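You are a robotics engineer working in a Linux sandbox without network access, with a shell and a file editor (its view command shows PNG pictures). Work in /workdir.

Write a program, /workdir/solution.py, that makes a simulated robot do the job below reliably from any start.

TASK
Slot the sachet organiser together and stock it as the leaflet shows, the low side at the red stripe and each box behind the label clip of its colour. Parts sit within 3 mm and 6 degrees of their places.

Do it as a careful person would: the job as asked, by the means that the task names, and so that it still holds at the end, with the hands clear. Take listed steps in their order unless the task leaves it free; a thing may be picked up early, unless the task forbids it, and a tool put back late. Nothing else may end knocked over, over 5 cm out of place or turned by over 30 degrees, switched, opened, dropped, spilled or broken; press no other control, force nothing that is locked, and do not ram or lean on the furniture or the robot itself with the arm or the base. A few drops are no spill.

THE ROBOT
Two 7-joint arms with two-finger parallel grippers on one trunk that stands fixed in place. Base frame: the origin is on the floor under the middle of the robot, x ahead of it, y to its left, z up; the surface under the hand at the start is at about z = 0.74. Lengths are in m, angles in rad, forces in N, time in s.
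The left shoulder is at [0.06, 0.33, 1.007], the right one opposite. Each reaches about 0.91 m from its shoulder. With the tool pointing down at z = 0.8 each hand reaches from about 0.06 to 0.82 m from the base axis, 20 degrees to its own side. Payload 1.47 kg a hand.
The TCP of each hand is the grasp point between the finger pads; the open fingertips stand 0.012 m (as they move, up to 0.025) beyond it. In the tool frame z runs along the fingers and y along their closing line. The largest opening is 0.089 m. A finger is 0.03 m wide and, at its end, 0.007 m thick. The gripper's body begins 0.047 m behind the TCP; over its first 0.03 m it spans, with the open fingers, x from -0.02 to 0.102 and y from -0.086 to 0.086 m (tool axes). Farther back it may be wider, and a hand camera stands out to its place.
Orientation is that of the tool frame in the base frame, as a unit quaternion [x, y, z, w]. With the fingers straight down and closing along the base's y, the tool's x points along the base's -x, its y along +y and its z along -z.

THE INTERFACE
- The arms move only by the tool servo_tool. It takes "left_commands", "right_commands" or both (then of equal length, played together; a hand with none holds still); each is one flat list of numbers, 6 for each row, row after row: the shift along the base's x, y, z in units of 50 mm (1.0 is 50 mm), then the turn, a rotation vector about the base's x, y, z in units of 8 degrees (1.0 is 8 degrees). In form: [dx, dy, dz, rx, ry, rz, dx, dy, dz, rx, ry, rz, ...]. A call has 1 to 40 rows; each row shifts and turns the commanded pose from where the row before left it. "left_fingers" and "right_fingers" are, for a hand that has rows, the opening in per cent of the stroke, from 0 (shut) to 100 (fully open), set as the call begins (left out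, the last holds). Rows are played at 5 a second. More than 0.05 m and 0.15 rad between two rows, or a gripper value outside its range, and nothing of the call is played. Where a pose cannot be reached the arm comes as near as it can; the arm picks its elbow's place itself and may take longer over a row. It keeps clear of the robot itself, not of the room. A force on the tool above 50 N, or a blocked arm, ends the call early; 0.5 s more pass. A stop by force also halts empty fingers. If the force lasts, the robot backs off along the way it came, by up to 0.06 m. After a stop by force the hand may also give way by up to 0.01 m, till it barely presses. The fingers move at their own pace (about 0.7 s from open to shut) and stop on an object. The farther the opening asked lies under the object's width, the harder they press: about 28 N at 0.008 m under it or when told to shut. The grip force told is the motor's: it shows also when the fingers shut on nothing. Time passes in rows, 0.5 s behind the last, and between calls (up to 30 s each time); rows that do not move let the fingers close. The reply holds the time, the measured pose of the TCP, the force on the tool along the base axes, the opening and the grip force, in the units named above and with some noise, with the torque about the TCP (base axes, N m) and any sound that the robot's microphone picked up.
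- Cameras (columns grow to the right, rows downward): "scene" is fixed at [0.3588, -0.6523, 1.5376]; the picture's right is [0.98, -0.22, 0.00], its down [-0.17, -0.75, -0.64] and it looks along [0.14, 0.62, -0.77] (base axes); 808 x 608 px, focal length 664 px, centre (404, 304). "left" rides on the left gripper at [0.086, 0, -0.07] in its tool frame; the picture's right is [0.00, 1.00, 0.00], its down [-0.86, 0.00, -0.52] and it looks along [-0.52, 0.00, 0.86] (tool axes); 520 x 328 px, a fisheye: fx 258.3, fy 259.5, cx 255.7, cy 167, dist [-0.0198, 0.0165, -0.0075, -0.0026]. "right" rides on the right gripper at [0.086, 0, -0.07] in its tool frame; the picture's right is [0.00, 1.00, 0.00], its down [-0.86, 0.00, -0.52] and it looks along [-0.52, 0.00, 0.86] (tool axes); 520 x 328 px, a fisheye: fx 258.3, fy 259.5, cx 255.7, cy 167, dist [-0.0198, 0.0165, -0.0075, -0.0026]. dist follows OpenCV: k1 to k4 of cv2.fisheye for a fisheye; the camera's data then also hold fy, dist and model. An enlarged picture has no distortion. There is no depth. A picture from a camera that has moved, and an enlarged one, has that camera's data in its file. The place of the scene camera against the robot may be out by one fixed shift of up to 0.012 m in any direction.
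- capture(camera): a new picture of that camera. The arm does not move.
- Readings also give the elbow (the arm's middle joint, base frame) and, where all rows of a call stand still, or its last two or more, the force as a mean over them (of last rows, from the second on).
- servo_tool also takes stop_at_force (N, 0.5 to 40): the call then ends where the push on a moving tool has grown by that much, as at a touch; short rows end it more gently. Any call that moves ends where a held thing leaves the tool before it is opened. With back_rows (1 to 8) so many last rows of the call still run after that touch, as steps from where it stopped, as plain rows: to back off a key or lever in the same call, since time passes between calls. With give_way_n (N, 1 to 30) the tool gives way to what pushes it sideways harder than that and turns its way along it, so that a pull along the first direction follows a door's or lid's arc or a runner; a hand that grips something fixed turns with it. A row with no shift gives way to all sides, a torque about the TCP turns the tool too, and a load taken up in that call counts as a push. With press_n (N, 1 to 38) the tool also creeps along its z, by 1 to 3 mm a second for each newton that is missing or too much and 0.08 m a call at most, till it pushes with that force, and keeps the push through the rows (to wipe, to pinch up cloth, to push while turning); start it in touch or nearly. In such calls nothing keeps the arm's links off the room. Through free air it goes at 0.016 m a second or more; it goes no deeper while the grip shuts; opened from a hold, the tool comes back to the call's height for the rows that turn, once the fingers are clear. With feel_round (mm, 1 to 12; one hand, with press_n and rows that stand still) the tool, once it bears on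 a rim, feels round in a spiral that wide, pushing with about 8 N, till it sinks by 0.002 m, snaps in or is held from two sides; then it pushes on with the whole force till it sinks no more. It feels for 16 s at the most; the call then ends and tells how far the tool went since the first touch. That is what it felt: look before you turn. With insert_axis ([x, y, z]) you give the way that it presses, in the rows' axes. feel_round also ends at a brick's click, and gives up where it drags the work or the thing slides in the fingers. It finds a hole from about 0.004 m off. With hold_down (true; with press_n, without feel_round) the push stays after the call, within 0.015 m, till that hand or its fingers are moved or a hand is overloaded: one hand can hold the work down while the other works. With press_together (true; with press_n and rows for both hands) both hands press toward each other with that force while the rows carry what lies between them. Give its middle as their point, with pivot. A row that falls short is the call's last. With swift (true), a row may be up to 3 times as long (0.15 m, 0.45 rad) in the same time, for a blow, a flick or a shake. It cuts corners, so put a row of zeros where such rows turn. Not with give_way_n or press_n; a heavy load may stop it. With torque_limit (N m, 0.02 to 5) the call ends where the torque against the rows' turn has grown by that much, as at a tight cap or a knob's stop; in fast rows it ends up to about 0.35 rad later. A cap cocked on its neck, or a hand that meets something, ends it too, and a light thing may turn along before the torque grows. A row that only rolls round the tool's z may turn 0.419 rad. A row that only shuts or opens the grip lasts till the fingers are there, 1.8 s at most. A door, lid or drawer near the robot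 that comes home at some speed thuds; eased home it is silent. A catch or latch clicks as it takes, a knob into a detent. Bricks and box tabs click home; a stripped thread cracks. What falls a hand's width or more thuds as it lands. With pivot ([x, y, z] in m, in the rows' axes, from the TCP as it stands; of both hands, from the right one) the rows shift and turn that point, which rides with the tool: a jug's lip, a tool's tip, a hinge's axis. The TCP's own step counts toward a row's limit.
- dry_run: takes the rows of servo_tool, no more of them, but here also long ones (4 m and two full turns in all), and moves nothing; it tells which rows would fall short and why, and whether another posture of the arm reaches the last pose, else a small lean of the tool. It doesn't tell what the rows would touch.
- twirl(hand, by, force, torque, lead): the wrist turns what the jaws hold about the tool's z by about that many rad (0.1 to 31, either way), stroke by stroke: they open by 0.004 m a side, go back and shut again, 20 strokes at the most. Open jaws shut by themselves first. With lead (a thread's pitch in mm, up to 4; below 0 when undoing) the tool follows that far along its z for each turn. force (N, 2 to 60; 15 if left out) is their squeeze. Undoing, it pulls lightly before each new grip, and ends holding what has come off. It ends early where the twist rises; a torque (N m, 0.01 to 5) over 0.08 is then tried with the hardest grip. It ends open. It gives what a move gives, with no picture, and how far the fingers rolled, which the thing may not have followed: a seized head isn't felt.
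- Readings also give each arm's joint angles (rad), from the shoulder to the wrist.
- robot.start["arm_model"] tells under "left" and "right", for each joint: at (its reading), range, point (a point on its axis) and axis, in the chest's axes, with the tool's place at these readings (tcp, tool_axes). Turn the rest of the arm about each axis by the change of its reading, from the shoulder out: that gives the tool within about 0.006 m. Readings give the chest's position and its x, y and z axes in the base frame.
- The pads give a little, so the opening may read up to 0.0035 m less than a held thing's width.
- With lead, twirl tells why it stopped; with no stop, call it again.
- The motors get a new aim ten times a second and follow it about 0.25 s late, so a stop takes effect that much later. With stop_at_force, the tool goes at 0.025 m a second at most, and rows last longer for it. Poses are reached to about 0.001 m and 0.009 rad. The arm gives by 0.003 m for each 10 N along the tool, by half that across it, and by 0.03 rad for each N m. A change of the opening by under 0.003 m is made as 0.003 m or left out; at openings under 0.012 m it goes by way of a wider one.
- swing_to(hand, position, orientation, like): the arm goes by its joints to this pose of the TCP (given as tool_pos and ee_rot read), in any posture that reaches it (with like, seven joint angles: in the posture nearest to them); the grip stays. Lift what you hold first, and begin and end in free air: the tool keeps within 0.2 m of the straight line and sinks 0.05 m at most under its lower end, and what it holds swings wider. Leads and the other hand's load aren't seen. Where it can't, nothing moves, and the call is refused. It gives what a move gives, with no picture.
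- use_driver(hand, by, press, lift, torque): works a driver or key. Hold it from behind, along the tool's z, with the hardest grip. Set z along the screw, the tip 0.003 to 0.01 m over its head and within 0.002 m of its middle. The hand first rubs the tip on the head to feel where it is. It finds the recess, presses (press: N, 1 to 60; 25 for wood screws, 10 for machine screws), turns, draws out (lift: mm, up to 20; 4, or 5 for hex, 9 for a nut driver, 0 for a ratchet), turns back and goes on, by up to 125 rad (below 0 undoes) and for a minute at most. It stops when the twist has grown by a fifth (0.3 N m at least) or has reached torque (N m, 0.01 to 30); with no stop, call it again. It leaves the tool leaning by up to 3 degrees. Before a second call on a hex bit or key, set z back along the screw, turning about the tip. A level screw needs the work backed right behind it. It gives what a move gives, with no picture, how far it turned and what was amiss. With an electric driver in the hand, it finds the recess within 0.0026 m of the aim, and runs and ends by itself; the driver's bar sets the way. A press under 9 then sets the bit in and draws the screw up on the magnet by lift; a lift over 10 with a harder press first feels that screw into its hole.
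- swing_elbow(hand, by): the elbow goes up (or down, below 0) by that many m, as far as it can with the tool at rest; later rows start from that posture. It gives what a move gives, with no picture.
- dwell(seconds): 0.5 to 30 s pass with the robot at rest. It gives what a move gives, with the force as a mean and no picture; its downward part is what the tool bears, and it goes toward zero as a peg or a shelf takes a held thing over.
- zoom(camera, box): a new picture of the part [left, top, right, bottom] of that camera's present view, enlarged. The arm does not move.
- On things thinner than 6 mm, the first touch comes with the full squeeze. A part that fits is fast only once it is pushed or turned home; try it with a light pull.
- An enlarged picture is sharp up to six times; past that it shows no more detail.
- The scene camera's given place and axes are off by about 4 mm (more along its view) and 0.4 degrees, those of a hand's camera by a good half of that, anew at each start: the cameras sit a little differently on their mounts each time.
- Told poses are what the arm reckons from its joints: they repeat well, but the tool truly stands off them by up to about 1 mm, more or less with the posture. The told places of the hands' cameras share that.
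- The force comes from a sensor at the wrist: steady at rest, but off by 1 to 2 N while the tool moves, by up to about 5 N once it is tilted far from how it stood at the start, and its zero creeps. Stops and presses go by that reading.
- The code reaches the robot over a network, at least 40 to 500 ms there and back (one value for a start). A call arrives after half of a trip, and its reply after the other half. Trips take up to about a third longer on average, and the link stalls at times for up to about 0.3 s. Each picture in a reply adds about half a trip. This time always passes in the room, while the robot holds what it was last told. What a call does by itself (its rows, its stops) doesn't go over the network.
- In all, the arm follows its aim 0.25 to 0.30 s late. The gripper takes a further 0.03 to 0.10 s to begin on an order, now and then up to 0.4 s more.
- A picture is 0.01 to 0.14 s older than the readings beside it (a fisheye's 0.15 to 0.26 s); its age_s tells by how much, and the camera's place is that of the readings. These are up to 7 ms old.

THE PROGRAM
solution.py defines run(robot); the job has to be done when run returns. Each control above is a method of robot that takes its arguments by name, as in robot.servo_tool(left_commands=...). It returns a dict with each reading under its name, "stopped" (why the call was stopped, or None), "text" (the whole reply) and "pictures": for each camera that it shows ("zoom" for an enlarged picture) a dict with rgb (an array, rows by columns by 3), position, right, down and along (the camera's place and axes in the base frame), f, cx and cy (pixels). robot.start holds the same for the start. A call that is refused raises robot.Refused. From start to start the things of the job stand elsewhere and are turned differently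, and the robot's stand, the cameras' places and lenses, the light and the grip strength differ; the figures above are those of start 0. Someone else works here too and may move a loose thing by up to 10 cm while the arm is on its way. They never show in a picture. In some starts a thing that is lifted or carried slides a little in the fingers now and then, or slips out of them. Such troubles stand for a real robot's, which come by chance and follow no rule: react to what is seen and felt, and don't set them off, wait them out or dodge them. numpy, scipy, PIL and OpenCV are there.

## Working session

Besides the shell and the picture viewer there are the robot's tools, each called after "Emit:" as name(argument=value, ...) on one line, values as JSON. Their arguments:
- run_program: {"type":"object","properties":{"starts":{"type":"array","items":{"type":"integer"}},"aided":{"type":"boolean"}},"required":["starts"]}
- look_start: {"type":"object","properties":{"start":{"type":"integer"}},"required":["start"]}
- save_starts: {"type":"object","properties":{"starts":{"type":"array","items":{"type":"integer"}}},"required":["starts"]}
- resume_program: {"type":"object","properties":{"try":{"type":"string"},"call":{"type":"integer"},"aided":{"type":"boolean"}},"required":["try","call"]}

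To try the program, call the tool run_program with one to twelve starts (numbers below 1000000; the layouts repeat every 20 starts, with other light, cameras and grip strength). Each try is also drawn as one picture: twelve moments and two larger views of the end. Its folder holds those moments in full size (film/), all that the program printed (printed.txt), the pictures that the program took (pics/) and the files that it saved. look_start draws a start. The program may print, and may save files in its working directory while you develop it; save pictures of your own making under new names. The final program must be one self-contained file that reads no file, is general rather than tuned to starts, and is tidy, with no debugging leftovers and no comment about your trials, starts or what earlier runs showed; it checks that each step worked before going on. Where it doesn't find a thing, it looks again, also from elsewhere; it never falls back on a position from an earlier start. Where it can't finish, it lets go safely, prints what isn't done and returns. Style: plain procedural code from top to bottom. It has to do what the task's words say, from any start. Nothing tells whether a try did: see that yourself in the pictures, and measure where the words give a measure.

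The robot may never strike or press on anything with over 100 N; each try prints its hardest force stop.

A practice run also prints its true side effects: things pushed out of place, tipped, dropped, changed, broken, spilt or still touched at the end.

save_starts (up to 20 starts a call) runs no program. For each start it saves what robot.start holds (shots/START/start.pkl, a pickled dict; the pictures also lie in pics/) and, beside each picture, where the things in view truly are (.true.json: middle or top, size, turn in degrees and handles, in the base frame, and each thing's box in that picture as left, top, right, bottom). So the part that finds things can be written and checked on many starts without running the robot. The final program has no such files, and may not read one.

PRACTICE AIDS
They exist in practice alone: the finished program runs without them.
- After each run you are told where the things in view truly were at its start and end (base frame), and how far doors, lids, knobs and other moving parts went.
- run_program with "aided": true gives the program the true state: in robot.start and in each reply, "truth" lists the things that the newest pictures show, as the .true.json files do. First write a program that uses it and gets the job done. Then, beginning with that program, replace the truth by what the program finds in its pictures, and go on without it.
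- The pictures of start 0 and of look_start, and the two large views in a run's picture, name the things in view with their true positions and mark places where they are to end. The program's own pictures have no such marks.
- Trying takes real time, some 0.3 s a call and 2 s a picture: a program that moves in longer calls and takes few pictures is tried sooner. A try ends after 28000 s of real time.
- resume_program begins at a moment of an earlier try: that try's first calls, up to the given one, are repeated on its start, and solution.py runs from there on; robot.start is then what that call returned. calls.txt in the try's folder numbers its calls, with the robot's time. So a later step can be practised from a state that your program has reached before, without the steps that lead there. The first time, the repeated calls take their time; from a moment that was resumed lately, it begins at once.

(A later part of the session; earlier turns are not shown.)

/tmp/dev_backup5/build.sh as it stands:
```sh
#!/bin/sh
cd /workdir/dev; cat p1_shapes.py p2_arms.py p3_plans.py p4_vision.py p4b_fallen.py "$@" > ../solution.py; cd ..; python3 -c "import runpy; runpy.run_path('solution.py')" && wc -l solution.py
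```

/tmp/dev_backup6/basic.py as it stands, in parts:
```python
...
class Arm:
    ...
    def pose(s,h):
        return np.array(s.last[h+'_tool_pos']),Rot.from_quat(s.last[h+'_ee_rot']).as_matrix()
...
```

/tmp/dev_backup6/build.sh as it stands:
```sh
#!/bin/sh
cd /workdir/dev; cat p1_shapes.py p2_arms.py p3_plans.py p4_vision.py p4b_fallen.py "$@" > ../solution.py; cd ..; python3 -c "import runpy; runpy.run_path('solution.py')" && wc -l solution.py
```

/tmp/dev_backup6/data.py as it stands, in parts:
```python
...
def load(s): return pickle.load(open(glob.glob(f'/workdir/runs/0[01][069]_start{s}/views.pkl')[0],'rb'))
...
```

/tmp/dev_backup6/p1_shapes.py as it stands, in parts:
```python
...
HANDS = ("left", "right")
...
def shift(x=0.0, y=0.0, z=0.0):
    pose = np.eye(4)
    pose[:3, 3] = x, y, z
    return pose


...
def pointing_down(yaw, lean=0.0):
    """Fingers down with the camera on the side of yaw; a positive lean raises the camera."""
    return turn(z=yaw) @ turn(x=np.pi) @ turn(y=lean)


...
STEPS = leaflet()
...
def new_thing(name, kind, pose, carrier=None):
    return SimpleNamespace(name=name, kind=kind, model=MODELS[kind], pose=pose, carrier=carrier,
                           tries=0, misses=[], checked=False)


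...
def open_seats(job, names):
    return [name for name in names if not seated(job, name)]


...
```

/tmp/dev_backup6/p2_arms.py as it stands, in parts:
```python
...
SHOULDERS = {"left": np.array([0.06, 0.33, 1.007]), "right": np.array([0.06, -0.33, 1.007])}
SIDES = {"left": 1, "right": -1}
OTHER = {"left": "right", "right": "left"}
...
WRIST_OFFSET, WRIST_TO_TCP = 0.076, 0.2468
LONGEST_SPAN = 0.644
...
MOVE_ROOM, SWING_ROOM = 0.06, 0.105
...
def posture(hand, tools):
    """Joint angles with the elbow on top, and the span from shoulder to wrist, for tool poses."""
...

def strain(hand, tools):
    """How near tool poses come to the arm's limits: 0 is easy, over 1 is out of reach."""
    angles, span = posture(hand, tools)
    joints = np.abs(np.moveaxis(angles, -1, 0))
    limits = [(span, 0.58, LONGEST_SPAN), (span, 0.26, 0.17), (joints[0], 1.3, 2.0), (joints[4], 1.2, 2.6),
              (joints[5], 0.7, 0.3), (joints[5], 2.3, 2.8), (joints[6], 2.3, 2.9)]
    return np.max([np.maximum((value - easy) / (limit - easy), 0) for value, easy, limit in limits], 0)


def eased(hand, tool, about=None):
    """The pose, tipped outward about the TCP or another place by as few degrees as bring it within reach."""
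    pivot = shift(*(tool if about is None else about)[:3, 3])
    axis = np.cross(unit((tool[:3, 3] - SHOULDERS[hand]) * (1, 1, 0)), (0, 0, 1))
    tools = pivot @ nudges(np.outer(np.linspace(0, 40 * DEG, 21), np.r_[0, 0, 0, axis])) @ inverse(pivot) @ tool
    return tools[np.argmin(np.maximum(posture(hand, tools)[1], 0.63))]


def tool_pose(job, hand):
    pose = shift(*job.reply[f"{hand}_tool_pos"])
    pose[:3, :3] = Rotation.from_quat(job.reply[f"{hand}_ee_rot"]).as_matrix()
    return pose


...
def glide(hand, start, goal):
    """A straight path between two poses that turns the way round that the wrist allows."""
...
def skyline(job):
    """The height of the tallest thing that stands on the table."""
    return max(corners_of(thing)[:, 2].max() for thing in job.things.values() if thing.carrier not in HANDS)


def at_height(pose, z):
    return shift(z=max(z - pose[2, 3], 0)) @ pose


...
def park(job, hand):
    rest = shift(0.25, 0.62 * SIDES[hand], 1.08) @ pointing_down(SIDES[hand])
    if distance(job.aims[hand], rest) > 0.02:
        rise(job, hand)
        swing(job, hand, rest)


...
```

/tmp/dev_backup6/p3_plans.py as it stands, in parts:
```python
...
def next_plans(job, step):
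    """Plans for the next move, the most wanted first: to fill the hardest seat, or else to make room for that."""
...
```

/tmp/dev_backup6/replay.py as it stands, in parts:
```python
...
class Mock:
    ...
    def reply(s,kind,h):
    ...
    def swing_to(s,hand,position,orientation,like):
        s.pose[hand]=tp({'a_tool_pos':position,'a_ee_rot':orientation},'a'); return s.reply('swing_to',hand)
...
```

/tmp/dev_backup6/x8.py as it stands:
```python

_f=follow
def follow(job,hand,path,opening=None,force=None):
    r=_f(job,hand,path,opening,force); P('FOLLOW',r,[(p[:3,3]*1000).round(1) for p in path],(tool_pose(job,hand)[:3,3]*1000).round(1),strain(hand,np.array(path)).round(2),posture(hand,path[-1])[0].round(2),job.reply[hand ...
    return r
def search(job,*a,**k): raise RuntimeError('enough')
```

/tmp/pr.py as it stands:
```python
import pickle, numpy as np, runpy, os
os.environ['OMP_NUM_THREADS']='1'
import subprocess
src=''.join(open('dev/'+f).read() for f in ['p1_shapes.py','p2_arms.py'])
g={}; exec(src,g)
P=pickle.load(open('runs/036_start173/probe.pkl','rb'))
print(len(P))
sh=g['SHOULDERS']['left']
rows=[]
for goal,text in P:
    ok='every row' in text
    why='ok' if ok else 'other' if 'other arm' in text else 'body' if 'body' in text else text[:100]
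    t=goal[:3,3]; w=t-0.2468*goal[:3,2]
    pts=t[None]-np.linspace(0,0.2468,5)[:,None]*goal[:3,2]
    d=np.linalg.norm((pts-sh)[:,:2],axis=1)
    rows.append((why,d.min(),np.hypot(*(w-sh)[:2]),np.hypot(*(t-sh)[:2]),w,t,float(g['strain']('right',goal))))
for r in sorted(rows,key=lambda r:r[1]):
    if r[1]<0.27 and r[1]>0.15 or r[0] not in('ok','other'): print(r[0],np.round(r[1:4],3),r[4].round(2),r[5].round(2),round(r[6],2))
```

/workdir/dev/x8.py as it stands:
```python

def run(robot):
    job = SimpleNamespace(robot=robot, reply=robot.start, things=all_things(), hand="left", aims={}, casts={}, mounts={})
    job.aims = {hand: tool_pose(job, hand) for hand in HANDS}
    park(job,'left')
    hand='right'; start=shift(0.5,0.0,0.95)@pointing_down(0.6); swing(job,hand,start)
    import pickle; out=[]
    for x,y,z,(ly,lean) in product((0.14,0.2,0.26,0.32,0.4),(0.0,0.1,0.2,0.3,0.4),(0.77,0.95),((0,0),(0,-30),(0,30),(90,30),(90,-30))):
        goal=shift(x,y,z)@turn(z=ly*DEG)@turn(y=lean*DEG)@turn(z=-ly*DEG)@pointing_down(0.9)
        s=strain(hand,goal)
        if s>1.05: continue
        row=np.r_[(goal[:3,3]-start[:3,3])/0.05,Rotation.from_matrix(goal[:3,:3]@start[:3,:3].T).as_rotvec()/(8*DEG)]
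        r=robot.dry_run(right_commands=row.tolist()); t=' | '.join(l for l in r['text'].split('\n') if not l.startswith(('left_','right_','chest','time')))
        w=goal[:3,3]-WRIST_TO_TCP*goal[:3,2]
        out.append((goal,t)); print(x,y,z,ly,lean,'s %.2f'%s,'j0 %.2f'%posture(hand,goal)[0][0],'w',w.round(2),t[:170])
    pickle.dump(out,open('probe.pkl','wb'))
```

```bash
cd /workdir; cp -r dev /tmp/dev_backup7; cat /tmp/ed.py; python3 - <<'EOF'
p='dev/p2_arms.py'; s=open(p).read()
old=s[s.index('def strain('):s.index('def eased(')]
new='''def strain(hand, tools):
    """How near tool poses come to the arm's limits, the other shoulder or the trunk: 0 is easy, over 1 is too far."""
    angles, span = posture(hand, tools)
    joints, other = np.abs(np.moveaxis(angles, -1, 0)), SHOULDERS[OTHER[hand]][:2]
    ends = np.array([tools[..., :2, 3], tools[..., :2, 3] - WRIST_TO_TCP * tools[..., :2, 2]])
    shoulder, trunk = (np.linalg.norm(ends - middle, axis=-1).min(0) for middle in (other, 0.3 * other))
    limits = [(span, 0.58, LONGEST_SPAN), (span, 0.26, 0.17), (joints[0], 1.3, 2.0), (joints[4], 1.2, 2.6),
              (joints[5], 0.7, 0.3), (joints[5], 2.3, 2.8), (joints[6], 2.3, 2.9),
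              (shoulder, 0.27, 0.2), (trunk, 0.19, 0.13)]
    return np.max([np.maximum((value - easy) / (limit - easy), 0) for value, easy, limit in limits], 0)


'''
open(p,'w').write(s.replace(old,new))
EOF
python3 /tmp/pr.py | awk '{ if (($1!="ok" && $NF<1) || ($1=="ok" && $NF>=1)) print }'; export OMP_NUM_THREADS=1; python3 dev/t_plan.py; grep -n -i "no way\|refus" runs/03*/log.txt | head -20
```

```text
def sub(path,old,new,count=1):
    s=open(path).read(); assert old in s,(path,old); open(path,'w').write(s.replace(old,new,count))
def between(path,a,b,new):
    s=open(path).read(); i=s.index(a); j=s.index(b,i) if b else len(s); open(path,'w').write(s[:i]+new+s[j:])
P1,P2,P3,P4,P4B,P5=('/workdir/dev/'+n+'.py' for n in 'p1_shapes p2_arms p3_plans p4_vision p4b_fallen p5_job'.split())
ok [0.153 0.241 0.153] [0.26 0.2  0.98] [0.14 0.2  0.77] 1.68
ok [0.153 0.266 0.153] [0.14 0.08 1.16] [0.14 0.2  0.95] 1.68
ok [0.176 0.176 0.269] [0.2  0.22 1.16] [0.2  0.1  0.95] 1.34
ok [0.189 0.189 0.291] [0.2  0.2  0.98] [0.32 0.2  0.77] 1.16
ok [0.189 0.189 0.291] [0.2  0.2  1.16] [0.32 0.2  0.95] 1.16
ok [0.191 0.191 0.191] [0.2  0.2  1.02] [0.2  0.2  0.77] 1.13
ok [0.191 0.294 0.191] [0.32 0.2  0.98] [0.2  0.2  0.77] 1.13
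ok [0.2   0.2   0.239] [0.26 0.32 0.98] [0.26 0.2  0.77] 1.0
ok [0.2   0.2   0.239] [0.26 0.32 1.16] [0.26 0.2  0.95] 1.03
ok [0.222 0.222 0.34 ] [0.14 0.12 1.16] [0.14 0.   0.95] 1.09
ok [0.23  0.234 0.244] [0.02 0.1  1.16] [0.14 0.1  0.95] 3.14
ok [0.231 0.231 0.269] [0.08 0.1  1.16] [0.2  0.1  0.95] 2.19
ok [0.242 0.242 0.305] [0.14 0.1  0.98] [0.26 0.1  0.77] 1.19
ok [0.242 0.242 0.305] [0.14 0.1  1.16] [0.26 0.1  0.95] 1.19
ok [0.244 0.244 0.244] [0.14 0.1  1.02] [0.14 0.1  0.77] 1.13
ok [0.244 0.244 0.244] [0.14 0.1  1.2 ] [0.14 0.1  0.95] 1.13
ok [0.244 0.307 0.244] [0.26 0.1  0.98] [0.14 0.1  0.77] 1.13
ok [0.244 0.307 0.244] [0.26 0.1  1.16] [0.14 0.1  0.95] 1.13
ok [0.244 0.362 0.244] [ 0.14 -0.02  1.16] [0.14 0.1  0.95] 1.13
0 truth (0.660 0.043 154) 6.6s green box:10 red box:7
1 found (0.502 -0.022 -176) 6.4s red clip:7
2 found (0.495 -0.099 -97) 6.4s 
3 found (0.524 0.020 -111) 6.0s 
4 found (0.624 -0.032 94) 5.5s 
5 found (0.528 0.061 96) 5.9s 
6 found (0.635 0.030 172) 7.5s red clip:10/by table blue clip:10/by table
7 found (0.488 -0.086 1) 6.4s 
8 found (0.576 -0.074 -121) 6.0s tall rail:10 header:8
9 truth (0.517 -0.027 -84) 5.8s 
10 found (0.654 0.053 -105) 6.1s brown box:8/by table
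11 truth (0.623 0.007 4) 5.0s pink box:9
12 found (0.680 0.029 75) 5.9s slot 4:8/by table low rail:12/by hand pink clip:16/by table red box:8 green box:7
13 found (0.384 0.087 -94) 6.3s pink clip:14/by table
14 truth (0.582 0.051 -177) 5.3s 
15 truth (0.555 -0.109 6) 5.1s 
16 found (0.564 -0.018 57) 5.6s pink clip:7
17 truth (0.559 -0.064 -79) 5.8s 
18 truth (0.473 -0.018 -180) 6.4s yellow clip:8
19 found (0.571 -0.122 -174) 5.4s 
runs/035_start170/log.txt:181: 647  REFUSED swing_to it found no way there; nothing moved
runs/035_start170/log.txt:405:1494  REFUSED swing_to it found no way there; nothing moved
runs/035_start170/log.txt:414:1546  REFUSED swing_to it found no way there; nothing moved
runs/035_start170/log.txt:423:1595  REFUSED swing_to it found no way there; nothing moved
runs/035_start173/log.txt:265:1129  REFUSED swing_to it found no way there; nothing moved
runs/035_start173/log.txt:270:1163  REFUSED swing_to it found no way there; nothing moved
runs/035_start173/log.txt:277:1219  REFUSED swing_to it found no way there; nothing moved
runs/035_start173/log.txt:282:1244  REFUSED swing_to it found no way there; nothing moved
runs/035_start173/log.txt:301:1378  REFUSED swing_to it found no way there; nothing moved
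runs/035_start173/log.txt:318:1477  REFUSED swing_to it found no way there; nothing moved
runs/035_start173/log.txt:335:1577  REFUSED swing_to it found no way there; nothing moved
runs/035_start173/log.txt:354:1719  REFUSED swing_to it found no way there; nothing moved
```

```bash
cd /workdir; sed -n 176,186p runs/035_start170/log.txt | cut -c1-220; sed -n 400,426p runs/035_start170/log.txt | cut -c1-220; echo; sed -n 260,305p runs/035_start173/log.txt | cut -c1-220; grep -l REFUSED runs/*/log.txt; cat dev/dbg.py
```

```text
 624 set_down [0.418 0.022 0.757]
 639  STOP call 279 servo_tool force [422.  19. 778.] [0. 1. 0.]
 644  lower = h 6.3
 647 set_down = None (-17.0 0.7 10.3|0.0) tilt 90
 647 pick green clip right cost 6.1 grip [12.  0. 30.] lean -30 call 282 directly
 647  REFUSED swing_to it found no way there; nothing moved
 654  locate = green clip v71 True 0.53/0.70 0.61 err (-17.0 -0.6 10.3|1.2) tilt 90
 667 pick = True (-16.3 0.2 11.4|28.3) tilt 90 w 12.0
 667 put 
 672  locate = base v72 True 0.00/0.86 0.65 err (-1.7 1.0 0.0|0.5)
 672  sight = hand (1.3 0.2 0.3|-0.2) tilt 1 w 12.0
1478 put 
1488  lower = h 0.4
1488  stock = True h 0.4 (0.6 -0.4 0.0|0.0) track [-0.7 -1.   0.4 -0.1  0.2  0.1]
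1491 put = True (0.6 -0.4 0.0|0.0)
1491 pick pink box right cost 7.2 grip [ -0. -16.  84.] lean -20 call 655 directly
1494  REFUSED swing_to it found no way there; nothing moved
1501  locate = pink box v160 True 0.58/0.60 err (-1.6 19.0 38.6|0.2) tilt 90
1504  search pink box call 662
1517   locate = rail rack v163 True 0.57 err (322.7 13.6 10.0|-14.0)
1517   fallen_pose = pink box v161-163 0.91 mid [463. 266. 760.] tilt 90 TRUE d [ 0.  0. -0.] tilt 90
1534   fallen_pose = pink box v161-166 0.92 mid [463. 266. 760.] tilt 90 TRUE d [0. 0. 0.] tilt 90
1534  search = pink box on None mid [463. 266. 760.] tilt 90 TRUE d [0. 0. 0.] tilt 90
1534 pick = False (655.9 695.7 -19.8|58.4) tilt 90 w 67.6
1534 pick pink box right cost 12.2 grip [ -0. -16.  84.] lean -20 call 681 directly
1546  REFUSED swing_to it found no way there; nothing moved
1552  locate = pink box v167 True 0.62 err (-1.1 19.8 38.3|0.2) tilt 90
1555  search pink box call 689
1567   locate = rail rack v170 True 0.65 err (322.7 13.4 10.0|-14.0)
1567   fallen_pose = pink box v168-170 0.87 mid [463. 266. 760.] tilt 90 TRUE d [0. 0. 0.] tilt 90
1584   fallen_pose = pink box v168-173 0.88 mid [463. 266. 759.] tilt 90 TRUE d [0. 0. 1.] tilt 90
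1584  search = pink box on None mid [463. 266. 759.] tilt 90 TRUE d [0. 0. 1.] tilt 90
1584 pick = False (654.8 695.3 -23.3|58.5) tilt 90 w 67.6
1584 pick pink box right cost 17.2 grip [ -0. -16.  84.] lean -20 call 707 directly
1595  REFUSED swing_to it found no way there; nothing moved
1601  locate = pink box v174 True 0.61 err (-2.1 19.3 36.8|-0.4) tilt 90
1604  search pink box call 715
1615   locate = rail rack v177 True 0.63 err (322.5 13.4 10.0|-14.1)

1118 put = True (-0.3 0.1 0.0|-0.1)
1118 inspect 
1129  locate = base v120 True 0.47/0.47 0.10 err (-0.6 0.0 0.0|-0.1)
1129  measure = low rail v120 True 0.79 (-0.3 -0.2 0.0|0.0) true (-1.0 0.1 0.0|0.0)
1129 pick red clip left cost 55.1 grip [10. -0. -9.] lean 150 call 439 by table
1129  REFUSED swing_to it found no way there; nothing moved
1143  locate = red clip v121 False 0.00 err (0.3 0.5 21.4|0.1) tilt 180
1143  search red clip call 442
1158   locate = red clip v124 True 0.61 err (0.2 1.0 21.4|-0.1) tilt 180
1158  search = red clip on None mid [ 216. -233.  750.] tilt 179 TRUE d [-1.  1.  1.] tilt 180
1163  REFUSED swing_to it found no way there; nothing moved
1177  search red clip call 456
1188   fallen_pose = red clip v125-127 0.91 mid [ 215. -232.  751.] tilt 178 TRUE d [-0.  0.  0.] tilt 180
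1206   fallen_pose = red clip v125-130 0.91 mid [ 215. -232.  750.] tilt 179 TRUE d [-0.  0.  1.] tilt 180
1206  search = red clip on None mid [ 215. -232.  750.] tilt 179 TRUE d [-0.  0.  1.] tilt 180
1206 pick = False (-796.3 431.7 -81.0|-27.2) tilt 180 w 27.7
1206 pick red clip left cost 55.6 grip [15. -0. -5.] lean -120 call 474 by table
1219  REFUSED swing_to it found no way there; nothing moved
1227  locate = red clip v131 False 0.56/0.59 0.55 err (0.3 0.7 21.2|0.0) tilt 180
1227  search red clip call 479
1240   locate = red clip v134 True 0.64 err (0.1 0.8 21.2|0.2) tilt 180
1240  search = red clip on None mid [ 215. -233.  750.] tilt 179 TRUE d [-0.  1.  1.] tilt 180
1244  REFUSED swing_to it found no way there; nothing moved
1256  search red clip call 492
1268   fallen_pose = red clip v135-137 0.90 mid [ 215. -233.  750.] tilt 177 TRUE d [-0.  1.  1.] tilt 180
1286   fallen_pose = red clip v135-140 0.88 mid [ 215. -232.  750.] tilt 179 TRUE d [-0.  0.  1.] tilt 180
1286  search = red clip on None mid [ 215. -232.  750.] tilt 179 TRUE d [-0.  0.  1.] tilt 180
1286 pick = False (89.6 -431.1 801.8|-27.5) tilt 180 w 27.7
1286 pick red clip right cost 58.3 grip [ 0. 21. -8.] lean 150 call 510 by table
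1300  locate = red clip v141 True 0.48/0.83 0.61 err (0.8 1.4 21.3|-0.4) tilt 180
1311 pick = True (0.0 1.2 21.4|-0.3) tilt 180 w 34.0
1311 set_down [ 0.53  -0.051  0.746]
1325  lower = h -0.4
1329 set_down = None (0.0 -6.0 11.0|1.0) tilt 90
1329 pick red clip left cost 16.6 grip [ 0. 20. 33.] lean -30 call 524 by table
1341  locate = red clip v143 True 0.58/0.79 0.63 err (0.0 -6.0 11.0|-0.4) tilt 90
1352 pick = True (-0.0 -5.7 11.9|-0.5) tilt 90 w 34.0
1352 set_down [ 0.53 -0.04  0.74]
1370  lower = h -0.2
1374 set_down = None (-0.0 0.0 0.0|0.0)
1374 pick pink clip right cost 2.0 grip [-12.   0.  33.] lean -10 call 538 directly
1378  REFUSED swing_to it found no way there; nothing moved
1388  locate = pink clip v145 True 0.76 err (-0.4 0.4 0.0|0.2)
1395  search pink clip call 546
1409   fallen_pose = pink clip v146-148 0.67 mid [260. 308. 751.] tilt 1 TRUE d [-0.  0. -0.] tilt 0
1428   fallen_pose = pink clip v146-151 0.46 mid [260. 308. 751.] tilt 1 TRUE d [-0.  0. -0.] tilt 0
runs/016_start43/log.txt
runs/019_start104/log.txt
runs/021_start123/log.txt
runs/035_start170/log.txt
runs/035_start173/log.txt


import pickle, time, os, functools
LOG=open('log.txt','w') if 'runs' in os.getcwd() else None
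DBG=SimpleNamespace(job=None,n=0,truth=None,depth=0,tag='',t={})
def P(*a): print('%4.0f'%DBG.job.reply['time'] if DBG.job else '',' '*DBG.depth+' '.join(str(x) for x in a),file=LOG,flush=True)
def TR():
    return things_from_truth(DBG.truth) if DBG.truth else {}
def fmt(d): return '(%.1f %.1f %.1f|%.1f)'%(*(d[:3]/MM),d[5]/DEG)
def err(t,pose=None):
    T=TR(); pose=t.pose if pose is None else pose
    if not T: return ''
    if t.kind=='wall': c=min((x for x in T.values() if x.kind=='wall'),key=lambda x:distance(x.pose,pose))
    elif t.kind=='wall rack': return err(new_thing('wall','wall',pose@RACKS['wall rack'][0][2]))
    elif t.kind=='rail rack': return err(new_thing('low rail','low rail',pose@RACKS['rail rack'][0][2]))
    elif t.name in T: c=T[t.name]
    else: return ''
    d=difference(pose,c.pose); d[5]=wrap(heading(c.pose)-heading(pose))
    if t.kind not in ('wall','base'): d[5]=wrap(2*d[5])/2
    return fmt(d)+(' tilt %s'%c.tilt if c.tilt else '')
class Spy:
    def __init__(s,r): s.r=r; s.start=r.start; s.Refused=r.Refused; DBG.truth=r.start.get('truth'); s.calls=0
    def __getattr__(s,k):
        f=getattr(s.r,k)
        def g(**kw):
            before=TR(); s.calls+=1
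            if DBG.job and DBG.job.reply['time']>globals().get('LIMIT',1450) and not DBG.tag: DBG.tag='late'; raise RuntimeError('time')
            t0=time.time()
            try: r=f(**kw); DBG.t[k]=DBG.t.get(k,0)+time.time()-t0
            except s.Refused as e: P('REFUSED',k,str(e)[:150]); raise
            DBG.truth=r.get('truth')
            st=r.get('stopped')
            if st and 'feel_round' not in kw and 'press_n' not in kw: h=DBG.job.hand; P('STOP call',s.calls,k,'force' if 'as much as was asked' in st else st[:140],(np.array(r[h+'_tool_pos'])*1000).round(),np.round(r[h+'_ft_force']))
            if 'sound' in r.get('text','') : P('SOUND',[l for l in r['text'].split('\n') if 'sound' in l][:1])
            if 'feel_round' in kw: P('FEEL',[l for l in r['text'].split('\n') if 'first touch' in l])
            held=[t for t in DBG.job.things.values() if t.carrier in HANDS] if DBG.job else []
            for n,t in TR().items():
                if n in before and not any(h.kind==t.kind for h in held) and (distance(t.pose,before[n].pose)>0.004 or abs(t.tilt-before[n].tilt)>4):
                    P('MOVED call',s.calls,k,n,(before[n].pose[:3,3]*1000).round(),'->',(t.pose[:3,3]*1000).round(),'dyaw %.0f'%(wrap(heading(t.pose)-heading(before[n].pose))/DEG),'tilt',t.tilt,'hand',np.round(DBG.job.aims[DBG.job.hand][:3,3]*1000))
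            return r
        return g
def state(job): return dict(things={n:(t.kind,t.pose.copy(),t.carrier) for n,t in job.things.items()},mounts=dict(job.mounts),casts=dict(job.casts),filled={n:seated(job,n).name for n in SEATS if seated(job,n)},hand=job.hand)
_as_view=as_view
def as_view(hand,picture,tool,opening):
    DBG.n+=1; os.makedirs('v',exist_ok=True)
    pickle.dump(dict(picture,hand=hand,tool=tool,opening=opening,truth=DBG.truth,tag=DBG.tag,state=state(DBG.job),call=DBG.job.robot.calls),open('v/%03d.pkl'%DBG.n,'wb'))
    v=_as_view(hand,picture,tool,opening); v.n=DBG.n; return v
def spy(name,before=None,after=None):
    f=globals()[name]
    def g(*a,**k):
        if a and hasattr(a[0],'things'): DBG.job=a[0]
        if before: P(name,before(*a,**k)); DBG.depth+=1
        try: r=f(*a,**k)
        finally: DBG.depth-=bool(before)
        if after:
            m=after(r,*a,**k)
            if m is not None: P(name,'=',m)
        return r
    globals()[name]=g
MERITS=[]
def inhand(job,plan): return err(plan.part,held_pose(job,plan))+' w %.1f'%(opening_of(job,plan.hand)/MM)
def _m(): r=' '.join('%.2f'%m for m in MERITS[:1])+('/'+' '.join('%.2f'%m for m in sorted(MERITS[1:])[::-1][:2]) if MERITS[1:] else ''); MERITS.clear(); return r
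def gd(g): return '%s lean %.0f'%((g.pose[:3,3]/MM).round(),np.arctan2(g.pose[2,0],-g.pose[2,2])/DEG if abs(g.pose[2,1])<0.5 else 999)
spy('try_pose',after=lambda r,*a:MERITS.append(r[0]))
spy('locate',after=lambda r,job,views,t,*a:'%s v%d %s %s err %s'%(t.name,views[-1].n,bool(r),_m(),err(t)))
spy('calibrate',after=lambda r,job,h,*a:'%s %.2f %s %s'%(h,r,(difference(np.eye(4),job.mounts[h])/([MM]*3+[DEG]*3)).round(2),err(job.things['base'])))
spy('get_bearings',before=lambda job:'')
spy('search',before=lambda job,t,*a,**k:'%s call %d'%(t.name,job.robot.calls),after=lambda r,job,t,*a,**k:'%s on %s %s'%(t.name,t.carrier,mid_err(t,t.pose)))
spy('pick',before=lambda job,p:'%s %s cost %.1f grip %s call %d %s'%(p.part.name,p.hand,p.cost,gd(p.grip),job.robot.calls,p.way+(' to '+p.board.name if p.way!='by table' and p.board.name!='base' else '')),after=lambda r,job,p:'%s %s'%(r,inhand(job,p)))
spy('put',before=lambda job,p,*a:'',after=lambda r,job,p,*a:'%s %s'%(r,err(p.part)))
spy('set_down',before=lambda job,p,pose:str(pose[:3,3].round(3)),after=lambda r,job,p,*a:'%s %s'%(p.part.carrier,err(p.part)))
spy('hand_over',before=lambda job,p:'at %s yaw %.0f to %s call %d'%(p.goal[:3,3].round(3),heading(p.goal)/DEG,gd(p.then.grip),job.robot.calls),after=lambda r,job,p:'%s %s'%(r,inhand(job,p.then if r else p)))
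spy('sight',after=lambda r,job,p,*a:'hand '+inhand(job,p))
spy('insert',after=lambda r,job,p,goal:'%s h %.1f %s track %s'%(r,height_over(job,p,goal)/MM,err(p.part,goal),(difference(goal,held_pose(job,p))/([MM]*3+[DEG]*3)).round(1)))
spy('stock',after=lambda r,job,p,goal:'%s h %.1f %s track %s'%(r,height_over(job,p,goal)/MM,err(p.part,goal),(difference(goal,held_pose(job,p))/([MM]*3+[DEG]*3)).round(1)))
spy('shove',before=lambda job,p:'%s %s cost %.1f call %d from %s to %s z %s'%(p.part.name,p.hand,p.cost,job.robot.calls,(p.path[1][:3,3]*1000).round(),(p.path[-1][:3,3]*1000).round(),p.path[1][:3,2].round(2)))
spy('lower',after=lambda r,job,p,goal,e:'h %.1f'%(height_over(job,p,goal)/MM))
spy('recover',before=lambda job,p:'%s %s'%(p.part.name,inhand(job,p)))
spy('inspect',before=lambda job:'')
def seat_err(job,t):
    T=TR()
    return err(t,T['base'].pose@inverse(job.things['base'].pose)@t.pose) if T else ''
spy('measure',after=lambda r,job,views,t:'%s v%d %s %.2f %s true %s'%(t.name,views[-1].n,r[0],LAST[1],fmt(difference(t.pose,r[1])),seat_err(job,t)))
def final(job):
    T=TR()
    if not T: return
    B=T['base'].pose; out=[]
    for n,seat in SEATS.items():
        e=err(new_thing(n,'wall' if 'slot' in n else job.things[n].kind,B@seat))
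        if e: out.append(n+e)
    P('FINAL',' '.join(out))
_run=run
def run(robot):
    t0=time.time()
    try: _run(Spy(robot))
    finally: final(DBG.job); P('real %.0f s, calls %d, views %d'%(time.time()-t0,DBG.job.robot.calls,DBG.n),'cpu %.0f'%time.process_time(),{k:round(v) for k,v in DBG.t.items()})
def mid_err(t,pose):
    c=[x for x in (DBG.truth or []) if TRUE_NAMES.get(x['name'],x['name'].replace(' label',''))==t.name or (t.kind=='wall' and 'wall' in x['name'])]
    m=apply(pose,middle_of(t.kind)); s='mid %s tilt %.0f'%((m*1000).round(),np.arccos(np.clip(pose[2,2],-1,1))/DEG)
    if c: x=min(c,key=lambda x:np.linalg.norm(x['centre']-m)); s+=' TRUE d %s tilt %s'%(((x['centre']-m)*1000).round(),x['tilt'])
    return s
_ft=fit; LAST=[0,0]
def fit(*a,**k): r=_ft(*a,**k); LAST[1]=r[1]; return r
_fs=fit_seams
def fit_seams(*a): r=_fs(*a); LAST[1]=r[0]; return r
spy('fallen_pose',after=lambda r,job,views,t,*a:'%s v%d-%d %.2f %s'%(t.name,views[0].n,views[-1].n,r[0],mid_err(t,r[1])))
_carry_out=carry_out
def carry_out(job,plan):
    _carry_out(job,plan); os.makedirs('s',exist_ok=True); pickle.dump(state(job),open('s/%03d.pkl'%job.robot.calls,'wb'))
if globals().get('RESUME') or os.path.exists('/workdir/dev/resume.txt'):
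    def get_bearings(job):
        DBG.job=job; st=pickle.load(open('/workdir/runs/'+open('/workdir/dev/resume.txt').read().strip(),'rb'))
        job.mounts,job.casts,job.hand=st['mounts'],st['casts'],st['hand']
        job.things={k:new_thing(k,kind,pose,c) for k,(kind,pose,c) in st['things'].items()}
        for t in job.things.values(): t.checked=True
```

```bash
cd /workdir; ls runs/035_start170/s runs/035_start173/s | tr '\n' ' '; grep -n "swing_to" runs/035_start170/calls.txt | sed -n 1,3p | cut -c1-300; sed -n '655,662p' runs/035_start170/calls.txt | cut -c1-400; grep -B2 -A3 REFUSED runs/016_start43/log.txt runs/019_start104/log.txt runs/021_start123/log.txt | cut -c1-200
```

```text
runs/035_start170/s: 057.pkl 072.pkl 088.pkl 102.pkl 124.pkl 145.pkl 168.pkl 189.pkl 203.pkl 218.pkl 255.pkl 268.pkl 282.pkl 301.pkl 341.pkl 355.pkl 369.pkl 410.pkl 423.pkl 438.pkl 460.pkl 475.pkl 479.pkl 516.pkl 529.pkl 542.pkl 557.pkl 572.pkl 589.pkl 610.pkl 645.pkl 655.pkl 681.pkl 707.pkl 733.pkl 749.pkl 763.pkl 777.pkl  runs/035_start173/s: 057.pkl 071.pkl 086.pkl 100.pkl 122.pkl 143.pkl 164.pkl 207.pkl 221.pkl 253.pkl 268.pkl 302.pkl 350.pkl 367.pkl 388.pkl 411.pkl 432.pkl 474.pkl 510.pkl 524.pkl 538.pkl 584.pkl 629.pkl 693.pkl 737.pkl 751.pkl 765.pkl 1:1 3.8 s swing_to
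2:2 7.0 s swing_to
4:4 8.4 s swing_to
655 1494.3 s swing_to
656 1500.7 s servo_tool
657 1500.8 s zoom
658 1501.8 s servo_tool
659 1502.7 s servo_tool
660 1503.5 s servo_tool
661 1506.5 s swing_to
662 1509.9 s swing_to
runs/016_start43/log.txt- 869 pick = False (-0.1 -29.5 -123.6|-0.9) w 51.3
runs/016_start43/log.txt- 869 pick green box right cost 3.2 grip [ -0. -15.  83.] lean -20 call 376
runs/016_start43/log.txt: 869  REFUSED swing_to it found no way there; nothing moved
runs/016_start43/log.txt- 869  MOVED call 378 servo_tool pink box [323. 314. 863.] -> [299. 309. 854.] dyaw 161 tilt 29 hand [297. 310. 947.]
runs/016_start43/log.txt- 878  locate = green box v104 True 0.85 err (-0.2 -0.5 0.0|0.8)
runs/016_start43/log.txt- 878  MOVED call 380 servo_tool pink box [299. 309. 854.] -> [263. 321. 740.] dyaw 41 tilt 90 hand [295. 310. 947.]
--
runs/019_start104/log.txt- 364 put = True (0.1 -0.1 0.0|0.1)
runs/019_start104/log.txt- 364 pick pink clip right cost 3.3 grip [-12.   0.  33.] lean 10 call 124 directly
runs/019_start104/log.txt: 364  REFUSED swing_to it found no way there; nothing moved
runs/019_start104/log.txt- 375  locate = pink clip v36 True 0.60 err (0.2 0.6 0.0|0.1)
runs/019_start104/log.txt- 385 pick = True (0.2 0.4 -0.1|0.1) w 12.0
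runs/019_start104/log.txt- 385 put 
--
runs/019_start104/log.txt- 474   locate_fallen = green clip v43-45 True score 0.13 sup 0.37 mid [497. -84. 756.] tilt 176 TRUE d [89. -8. 15.] tilt 90
runs/019_start104/log.txt- 493   locate_fallen = green clip v43-48 False score 0.08 sup 0.19 mid [497. -84. 756.] tilt 176 TRUE d [89. -8. 15.] tilt 90
runs/019_start104/log.txt: 528   REFUSED swing_to it found no way there; nothing moved
runs/019_start104/log.txt- 543   locate_fallen = green clip v57-59 False score 0.40 sup 0.15 mid [848.  18. 751.] tilt 0 TRUE d [-262. -110.   20.] tilt 90
runs/019_start104/log.txt- 587   locate_fallen = green clip v68-70 True score 0.38 sup 0.37 mid [874. 161. 779.] tilt 69 TRUE d [-288. -253.   -8.] tilt 90
runs/019_start104/log.txt- 602   locate_fallen = green clip v68-73 False score 0.31 sup 0.13 mid [874. 161. 779.] tilt 69 TRUE d [-288. -253.   -8.] tilt 90
--
runs/021_start123/log.txt- 866 put = True (-0.2 -0.1 0.0|0.1)
runs/021_start123/log.txt- 866 pick green box right cost 3.3 grip [ 0. 16. 84.] lean -20 call 370 directly
runs/021_start123/log.txt: 866  REFUSED swing_to it found no way there; nothing moved
runs/021_start123/log.txt- 874  locate = green box v102 True 0.67 err (-0.4 2.0 0.0|-0.2)
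runs/021_start123/log.txt- 875  MOVED call 375 servo_tool green box [343. 316. 740.] -> [362. 389. 740.] dyaw -5 tilt 0 hand [312. 280. 947.]
runs/021_start123/log.txt- 886  search green box call 378
```

```bash
cd /workdir; export OMP_NUM_THREADS=1; cat > /tmp/g1.py <<'EOF'
import pickle
exec(''.join(open(f'/workdir/dev/{p}.py').read() for p in ('p1_shapes','p2_arms','p3_plans','p4_vision')))
out=[]
for f,step in (('035_start170/s/655.pkl',-1),('035_start170/s/282.pkl',None),('035_start173/s/432.pkl',None),('035_start173/s/538.pkl',None)):
    st=pickle.load(open('runs/'+f,'rb'))
    job=SimpleNamespace(things={k:new_thing(k,kind,pose,c) for k,(kind,pose,c) in st['things'].items()},hand=st['hand'])
    step=next(s for s in STEPS if open_seats(job,s))
    plan=next(p for p in next_plans(job,step) if p.cost<np.inf)
    goal=plan.part.pose@plan.grip.pose@shift(z=-0.09); hand=plan.hand
    high=eased(hand,at_height(goal,skyline(job)+SWING_ROOM))
    print(f,plan.part.name,hand,plan.way,round(plan.cost,1),high[:3,3].round(3),high[:3,2].round(2),posture(hand,high)[0].round(2),strain(hand,high).round(2))
    rest = shift(0.25, 0.62 * SIDES[hand], 1.08) @ pointing_down(SIDES[hand])
    path=np.array(glide(hand,rest,high)); print(posture(hand,rest)[0].round(2)); print(np.c_[path[::3,:3,3],posture(hand,path[::3])[0],strain(hand,path[::3])].round(2))
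    out.append((hand,high))
pickle.dump(out,open('/tmp/goals.pkl','wb'))
EOF
python3 /tmp/g1.py
```

```text
035_start170/s/655.pkl pink box right by table 19.9 [0.393 0.264 0.995] [ 0.5   0.01 -0.87] [ 1.2   0.58  0.    1.28 -0.54  1.13 -1.76] 0.7
[-0.99 -0.45 -0.    2.15 -0.    1.44  0.01]
[[ 0.25 -0.6   1.08 -0.94 -0.49 -0.    2.18 -0.    1.46 -0.05  0.  ]
 [ 0.26 -0.53  1.07 -0.77 -0.61 -0.    2.28 -0.01  1.53 -0.19  0.  ]
 [ 0.28 -0.47  1.07 -0.54 -0.69 -0.    2.34 -0.02  1.59 -0.27  0.  ]
 [ 0.29 -0.4   1.06 -0.26 -0.73 -0.    2.37 -0.04  1.62 -0.3   0.  ]
 [ 0.3  -0.33  1.05  0.04 -0.7  -0.    2.37 -0.05  1.63 -0.31  0.  ]
 [ 0.31 -0.27  1.05  0.32 -0.6  -0.    2.32 -0.07  1.61 -0.34  0.  ]
 [ 0.32 -0.2   1.04  0.55 -0.46 -0.    2.24 -0.1   1.58 -0.41  0.  ]
 [ 0.33 -0.13  1.03  0.74 -0.29 -0.    2.12 -0.15  1.56 -0.53  0.  ]
 [ 0.34 -0.07  1.03  0.89 -0.12 -0.    1.98 -0.21  1.53 -0.68  0.  ]
 [ 0.35 -0.    1.02  1.    0.04  0.    1.83 -0.29  1.5  -0.85  0.  ]
 [ 0.36  0.07  1.01  1.09  0.19  0.    1.69 -0.37  1.46 -1.05  0.  ]
 [ 0.37  0.13  1.01  1.15  0.33  0.    1.55 -0.44  1.38 -1.27  0.09]
 [ 0.38  0.2   1.    1.19  0.45  0.    1.42 -0.51  1.27 -1.5   0.51]
 [ 0.39  0.26  0.99  1.2   0.58  0.    1.28 -0.54  1.13 -1.76  0.7 ]]
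035_start170/s/282.pkl green clip right directly 6.3 [0.345 0.095 0.957] [ 0.61 -0.61 -0.5 ] [ 1.36  0.54  0.    1.56 -0.83  1.72  2.32] 1.61
[-0.99 -0.45 -0.    2.15 -0.    1.44  0.01]
[[ 0.25 -0.59  1.07 -0.91 -0.58 -0.    2.27 -0.01  1.4   0.08  0.  ]
 [ 0.27 -0.48  1.06 -0.55 -0.94 -0.    2.55 -0.1   1.35  0.42  0.  ]
 [ 0.28 -0.38  1.04  0.1  -1.12 -0.    2.69 -0.32  1.41  1.04  0.  ]
 [ 0.3  -0.28  1.02  0.71 -0.93 -0.    2.67 -0.5   1.47  1.66  0.  ]
 [ 0.31 -0.18  1.    1.03 -0.54 -0.    2.51 -0.6   1.46  2.05  0.  ]
 [ 0.32 -0.07  0.99  1.2  -0.12 -0.    2.24 -0.68  1.5   2.25  0.  ]
 [ 0.34  0.03  0.97  1.31  0.27  0.    1.87 -0.76  1.62  2.33  0.87]]
035_start173/s/432.pkl red clip right by table 58.2 [ 0.182 -0.175  0.957] [ 0.26 -0.43 -0.86] [ 1.35 -0.69 -0.    2.67 -0.35  1.56 -0.66] 0.08
[-0.99 -0.45 -0.    2.15 -0.    1.44  0.01]
[[ 0.25 -0.61  1.08 -0.97 -0.48 -0.    2.18 -0.    1.46 -0.07  0.  ]
 [ 0.24 -0.56  1.06 -0.89 -0.57 -0.    2.27 -0.02  1.51 -0.29  0.  ]
 [ 0.23 -0.52  1.05 -0.78 -0.67 -0.    2.36 -0.05  1.56 -0.47  0.  ]
 [ 0.23 -0.48  1.04 -0.61 -0.78 -0.    2.45 -0.1   1.61 -0.6   0.  ]
 [ 0.22 -0.43  1.03 -0.39 -0.88 -0.    2.54 -0.14  1.66 -0.68  0.  ]
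 [ 0.21 -0.39  1.02 -0.1  -0.96 -0.    2.61 -0.18  1.71 -0.7   0.  ]
 [ 0.21 -0.35  1.    0.23 -1.   -0.    2.66 -0.2   1.74 -0.67  0.  ]
 [ 0.2  -0.3   0.99  0.58 -0.99 -0.    2.69 -0.22  1.75 -0.62  0.  ]
 [ 0.19 -0.26  0.98  0.89 -0.92 -0.    2.7  -0.24  1.71 -0.59  0.  ]
 [ 0.19 -0.22  0.97  1.15 -0.81 -0.    2.69 -0.29  1.65 -0.61  0.  ]
 [ 0.18 -0.17  0.96  1.35 -0.69 -0.    2.67 -0.35  1.56 -0.66  0.08]]
035_start173/s/538.pkl pink clip right by table 13.8 [0.26  0.307 0.957] [ 0.  0. -1.] [ 1.27  0.77  0.    0.97 -0.    1.41  2.15] 0.98
[-0.99 -0.45 -0.    2.15 -0.    1.44  0.01]
[[ 0.25 -0.59  1.08 -0.93 -0.54 -0.    2.23 -0.    1.45  0.06  0.  ]
 [ 0.25 -0.48  1.06 -0.67 -0.81 -0.    2.43 -0.    1.53  0.31  0.  ]
 [ 0.25 -0.38  1.05 -0.25 -1.   -0.    2.55 -0.    1.59  0.72  0.  ]
 [ 0.25 -0.28  1.03  0.27 -1.   -0.    2.59 -0.    1.56  1.22  0.  ]
 [ 0.25 -0.17  1.02  0.68 -0.81 -0.    2.55 -0.    1.41  1.62  0.  ]
 [ 0.26 -0.07  1.01  0.92 -0.52 -0.    2.41 -0.    1.25  1.85  0.  ]
 [ 0.26  0.03  0.99  1.07 -0.21 -0.    2.18 -0.    1.16  1.99  0.  ]
 [ 0.26  0.14  0.98  1.17  0.11  0.    1.87 -0.    1.16  2.07  0.  ]
 [ 0.26  0.24  0.97  1.23  0.46  0.    1.43 -0.    1.25  2.12  0.72]]
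```

```bash
cd /workdir; export OMP_NUM_THREADS=1; python3 - <<'EOF'
import pickle, numpy as np
G=pickle.load(open('/tmp/goals.pkl','rb'))
open('dev/x8.py','w').write('''
GOALS=%r
def try_swing(job,hand,goal):
    angles = np.clip(posture(hand, goal)[0], -3.05, 3.05)
    try:
        job.reply = job.robot.swing_to(hand=hand, position=goal[:3, 3].tolist(), like=angles.tolist(), orientation=Rotation.from_matrix(goal[:3, :3]).as_quat().tolist())
    except job.robot.Refused as e:
        print('   refused',e); return False
    job.aims[hand]=goal; print('   swung',job.reply['stopped'],np.round(job.reply[hand+'_joint angles'],2),angles.round(2)); return True
def run(robot):
    job = SimpleNamespace(robot=robot, reply=robot.start, things={'a':new_thing('base','base',shift(0.5,0,0.85))}, hand="left", aims={}, casts={}, mounts={})
    job.aims = {hand: tool_pose(job, hand) for hand in HANDS}
    park(job,'left')
    for hand,goal in GOALS:
        goal=np.array(goal); park(job,hand); print('goal',goal[:3,3].round(3))
        if try_swing(job,hand,goal): continue
        path=glide(hand,job.aims[hand],goal); half=path[len(path)//2].copy(); half[0,3]=max(half[0,3],0.45)
        print('  half',half[:3,3].round(2))
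        try_swing(job,hand,eased(hand,half))
        if not try_swing(job,hand,goal):
            print('  glide',follow(job,hand,glide(hand,job.aims[hand],goal)),job.reply['text'][:400].replace('\\n',' | '),np.round(job.reply[hand+'_tool_pos'],3))
        print('  back'); 
        if not try_swing(job,hand,shift(0.25, 0.62 * SIDES[hand], 1.08) @ pointing_down(SIDES[hand])): park(job,hand)
    hand,goal=GOALS[0]; goal=np.array(goal); park(job,hand)
    print('  plain glide',follow(job,hand,glide(hand,job.aims[hand],goal)),job.reply['text'][:700].replace('\\n',' | '),np.round(job.reply[hand+'_tool_pos'],3),np.round(job.reply[hand+'_joint angles'],2))
'''%([(h,g.round(6).tolist()) for h,g in G],))
EOF
sh dev/build.sh p5_job.py x8.py
```

```text
1817 solution.py
```

Emit:
run_program(starts=[170], aided=true)

```text
start 170: the program ran to its end; ended at 50 s after 16 calls; force stops 0; side effects: none; picture: runs/037_start170/film.png
truly, at the start (base frame, m): organiser base middle [0.656, 0.054, 0.747], turned -105.0 degrees; sloping wall middle [0.663, -0.147, 0.797], turned -108.0 degrees; sloping wall middle [0.65, -0.185, 0.797], turned -108.0 degrees; sloping wall middle [0.637, -0.223, 0.797], turned -108.0 degrees; sloping wall middle [0.625, -0.261, 0.797], turned -108.0 degrees; low rail middle [0.597, 0.392, 0.769], turned -91.0 degrees; medium rail middle [0.637, 0.391, 0.778], turned -91.0 degrees; tall rail middle [0.677, 0.39, 0.787], turned -91.0 degrees; green label clip middle [0.509, 0.094, 0.751], turned -62.0 degrees; green tea box middle [0.462, 0.296, 0.777], turned -101.0 degrees; red label clip middle [0.419, -0.079, 0.751], turned -117.0 degrees; spiced tea box middle [0.498, -0.336, 0.777], turned -106.0 degrees;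 pink label clip middle [0.411, 0.2, 0.751], turned -84.0 degrees; sweetener box middle [0.497, 0.383, 0.777], turned -94.0 degrees; brown label clip middle [0.49, -0.043, 0.751], turned -121.0 degrees; sugar box middle [0.631, -0.388, 0.796], turned -90.0 degrees
truly, at the end (base frame, m): organiser base middle [0.656, 0.054, 0.747], turned -105.0 degrees; sloping wall middle [0.663, -0.147, 0.797], turned -108.0 degrees; sloping wall middle [0.65, -0.185, 0.797], turned -108.0 degrees; sloping wall middle [0.637, -0.223, 0.797], turned -108.0 degrees; sloping wall middle [0.625, -0.261, 0.797], turned -108.0 degrees; low rail middle [0.597, 0.392, 0.769], turned -91.0 degrees; medium rail middle [0.637, 0.391, 0.778], turned -91.0 degrees; tall rail middle [0.677, 0.39, 0.787], turned -91.0 degrees; green label clip middle [0.509, 0.094, 0.751], turned -62.0 degrees; green tea box middle [0.462, 0.296, 0.777], turned -101.0 degrees; red label clip middle [0.419, -0.079, 0.751], turned -117.0 degrees; spiced tea box middle [0.498, -0.336, 0.777], turned -106.0 degrees; pink label clip middle [0.411, 0.2, 0.751], turned -84.0 degrees; sweetener box middle [0.497, 0.383, 0.777], turned -94.0 degrees; brown label clip middle [0.49, -0.043, 0.751], turned -121.0 degrees; sugar box middle [0.631, -0.388, 0.796], turned -90.0 degrees
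goal [0.393 0.264 0.995]
   swung None [ 1.18  0.57  0.04  1.28 -0.56  1.13 -1.75] [ 1.2   0.58  0.    1.28 -0.54  1.13 -1.76]
goal [0.345 0.095 0.957]
   refused it found no way there; nothing moved
  half [ 0.45 -0.25  1.02]
   swung None [ 0.5  -0.35 -0.    2.34 -0.61  1.15  1.63] [ 0.49 -0.35 -0.    2.34 -0.6   1.15  1.63]
   refused it found no way there; nothing moved
  glide False time: 20.4 | left_tool_pos: [0.2501, 0.6203, 1.0801] | left_ee_rot: [0.878, 0.479, 0.001, 0.002] | left_ft_force: [-0.2, 0.1, 0.4] | left_wrist_torque: [-0.02, -0.02, -0.01] | left_width: 0.0888 | left_gripper_force: 0.0 | left_joint angles: [-0.991, -0.445, -0.002, 2.145, 0.003, 1.442, 0.007] | left_elbow: [0.0171, 0.264, 1.2939] | right_tool_pos: [0.3506, 0.0755, 0.9605] | right_ee_rot: [0.806, -0.335, 0.448, 0.191 [0.351 0.076 0.96 ]
  back
   swung None [-1.   -0.45  0.    2.15  0.    1.44  0.  ] [-0.99 -0.45 -0.    2.15 -0.    1.44  0.01]
goal [ 0.182 -0.175  0.957]
   swung None [ 1.32 -0.7   0.03  2.68 -0.34  1.55 -0.68] [ 1.35 -0.69 -0.    2.67 -0.35  1.56 -0.66]
goal [0.26  0.307 0.957]
   swung None [ 1.26  0.77  0.01  0.96 -0.01  1.41  2.15] [1.27 0.77 0.   0.97 0.   1.41 2.15]
  plain glide True time: 49.9 | left_tool_pos: [0.2503, 0.6202, 1.0801] | left_ee_rot: [0.878, 0.479, 0.001, 0.002] | left_ft_force: [0.0, 0.0, -0.1] | left_wrist_torque: [0.01, 0.0, 0.0] | left_width: 0.0888 | left_gripper_force: 0.2 | left_joint angles: [-0.991, -0.445, -0.002, 2.145, 0.003, 1.442, 0.009] | left_elbow: [0.0171, 0.264, 1.2939] | right_tool_pos: [0.3946, 0.2638, 0.9966] | right_ee_rot: [-0.008, 0.965, 0.002, 0.26] | right_ft_force: [0.4, -0.1, 0.3] | right_wrist_torque: [0.01, 0.06, 0.01] | right_width: 0.0888 | right_gripper_force: 0.1 | right_joint angles: [0.621, 0.792, 1.004, 1.227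, -1.182, 1.443, -1.539] | right_elbow: [0.22, -0.161, 1.192] | right joints allow a turn about the tool's z of: [4.712, -1.396] | chest position: [0.395 0.264 0.997] [ 0.62  0.79  1.    1.23 -1.18  1.44 -1.54]
```

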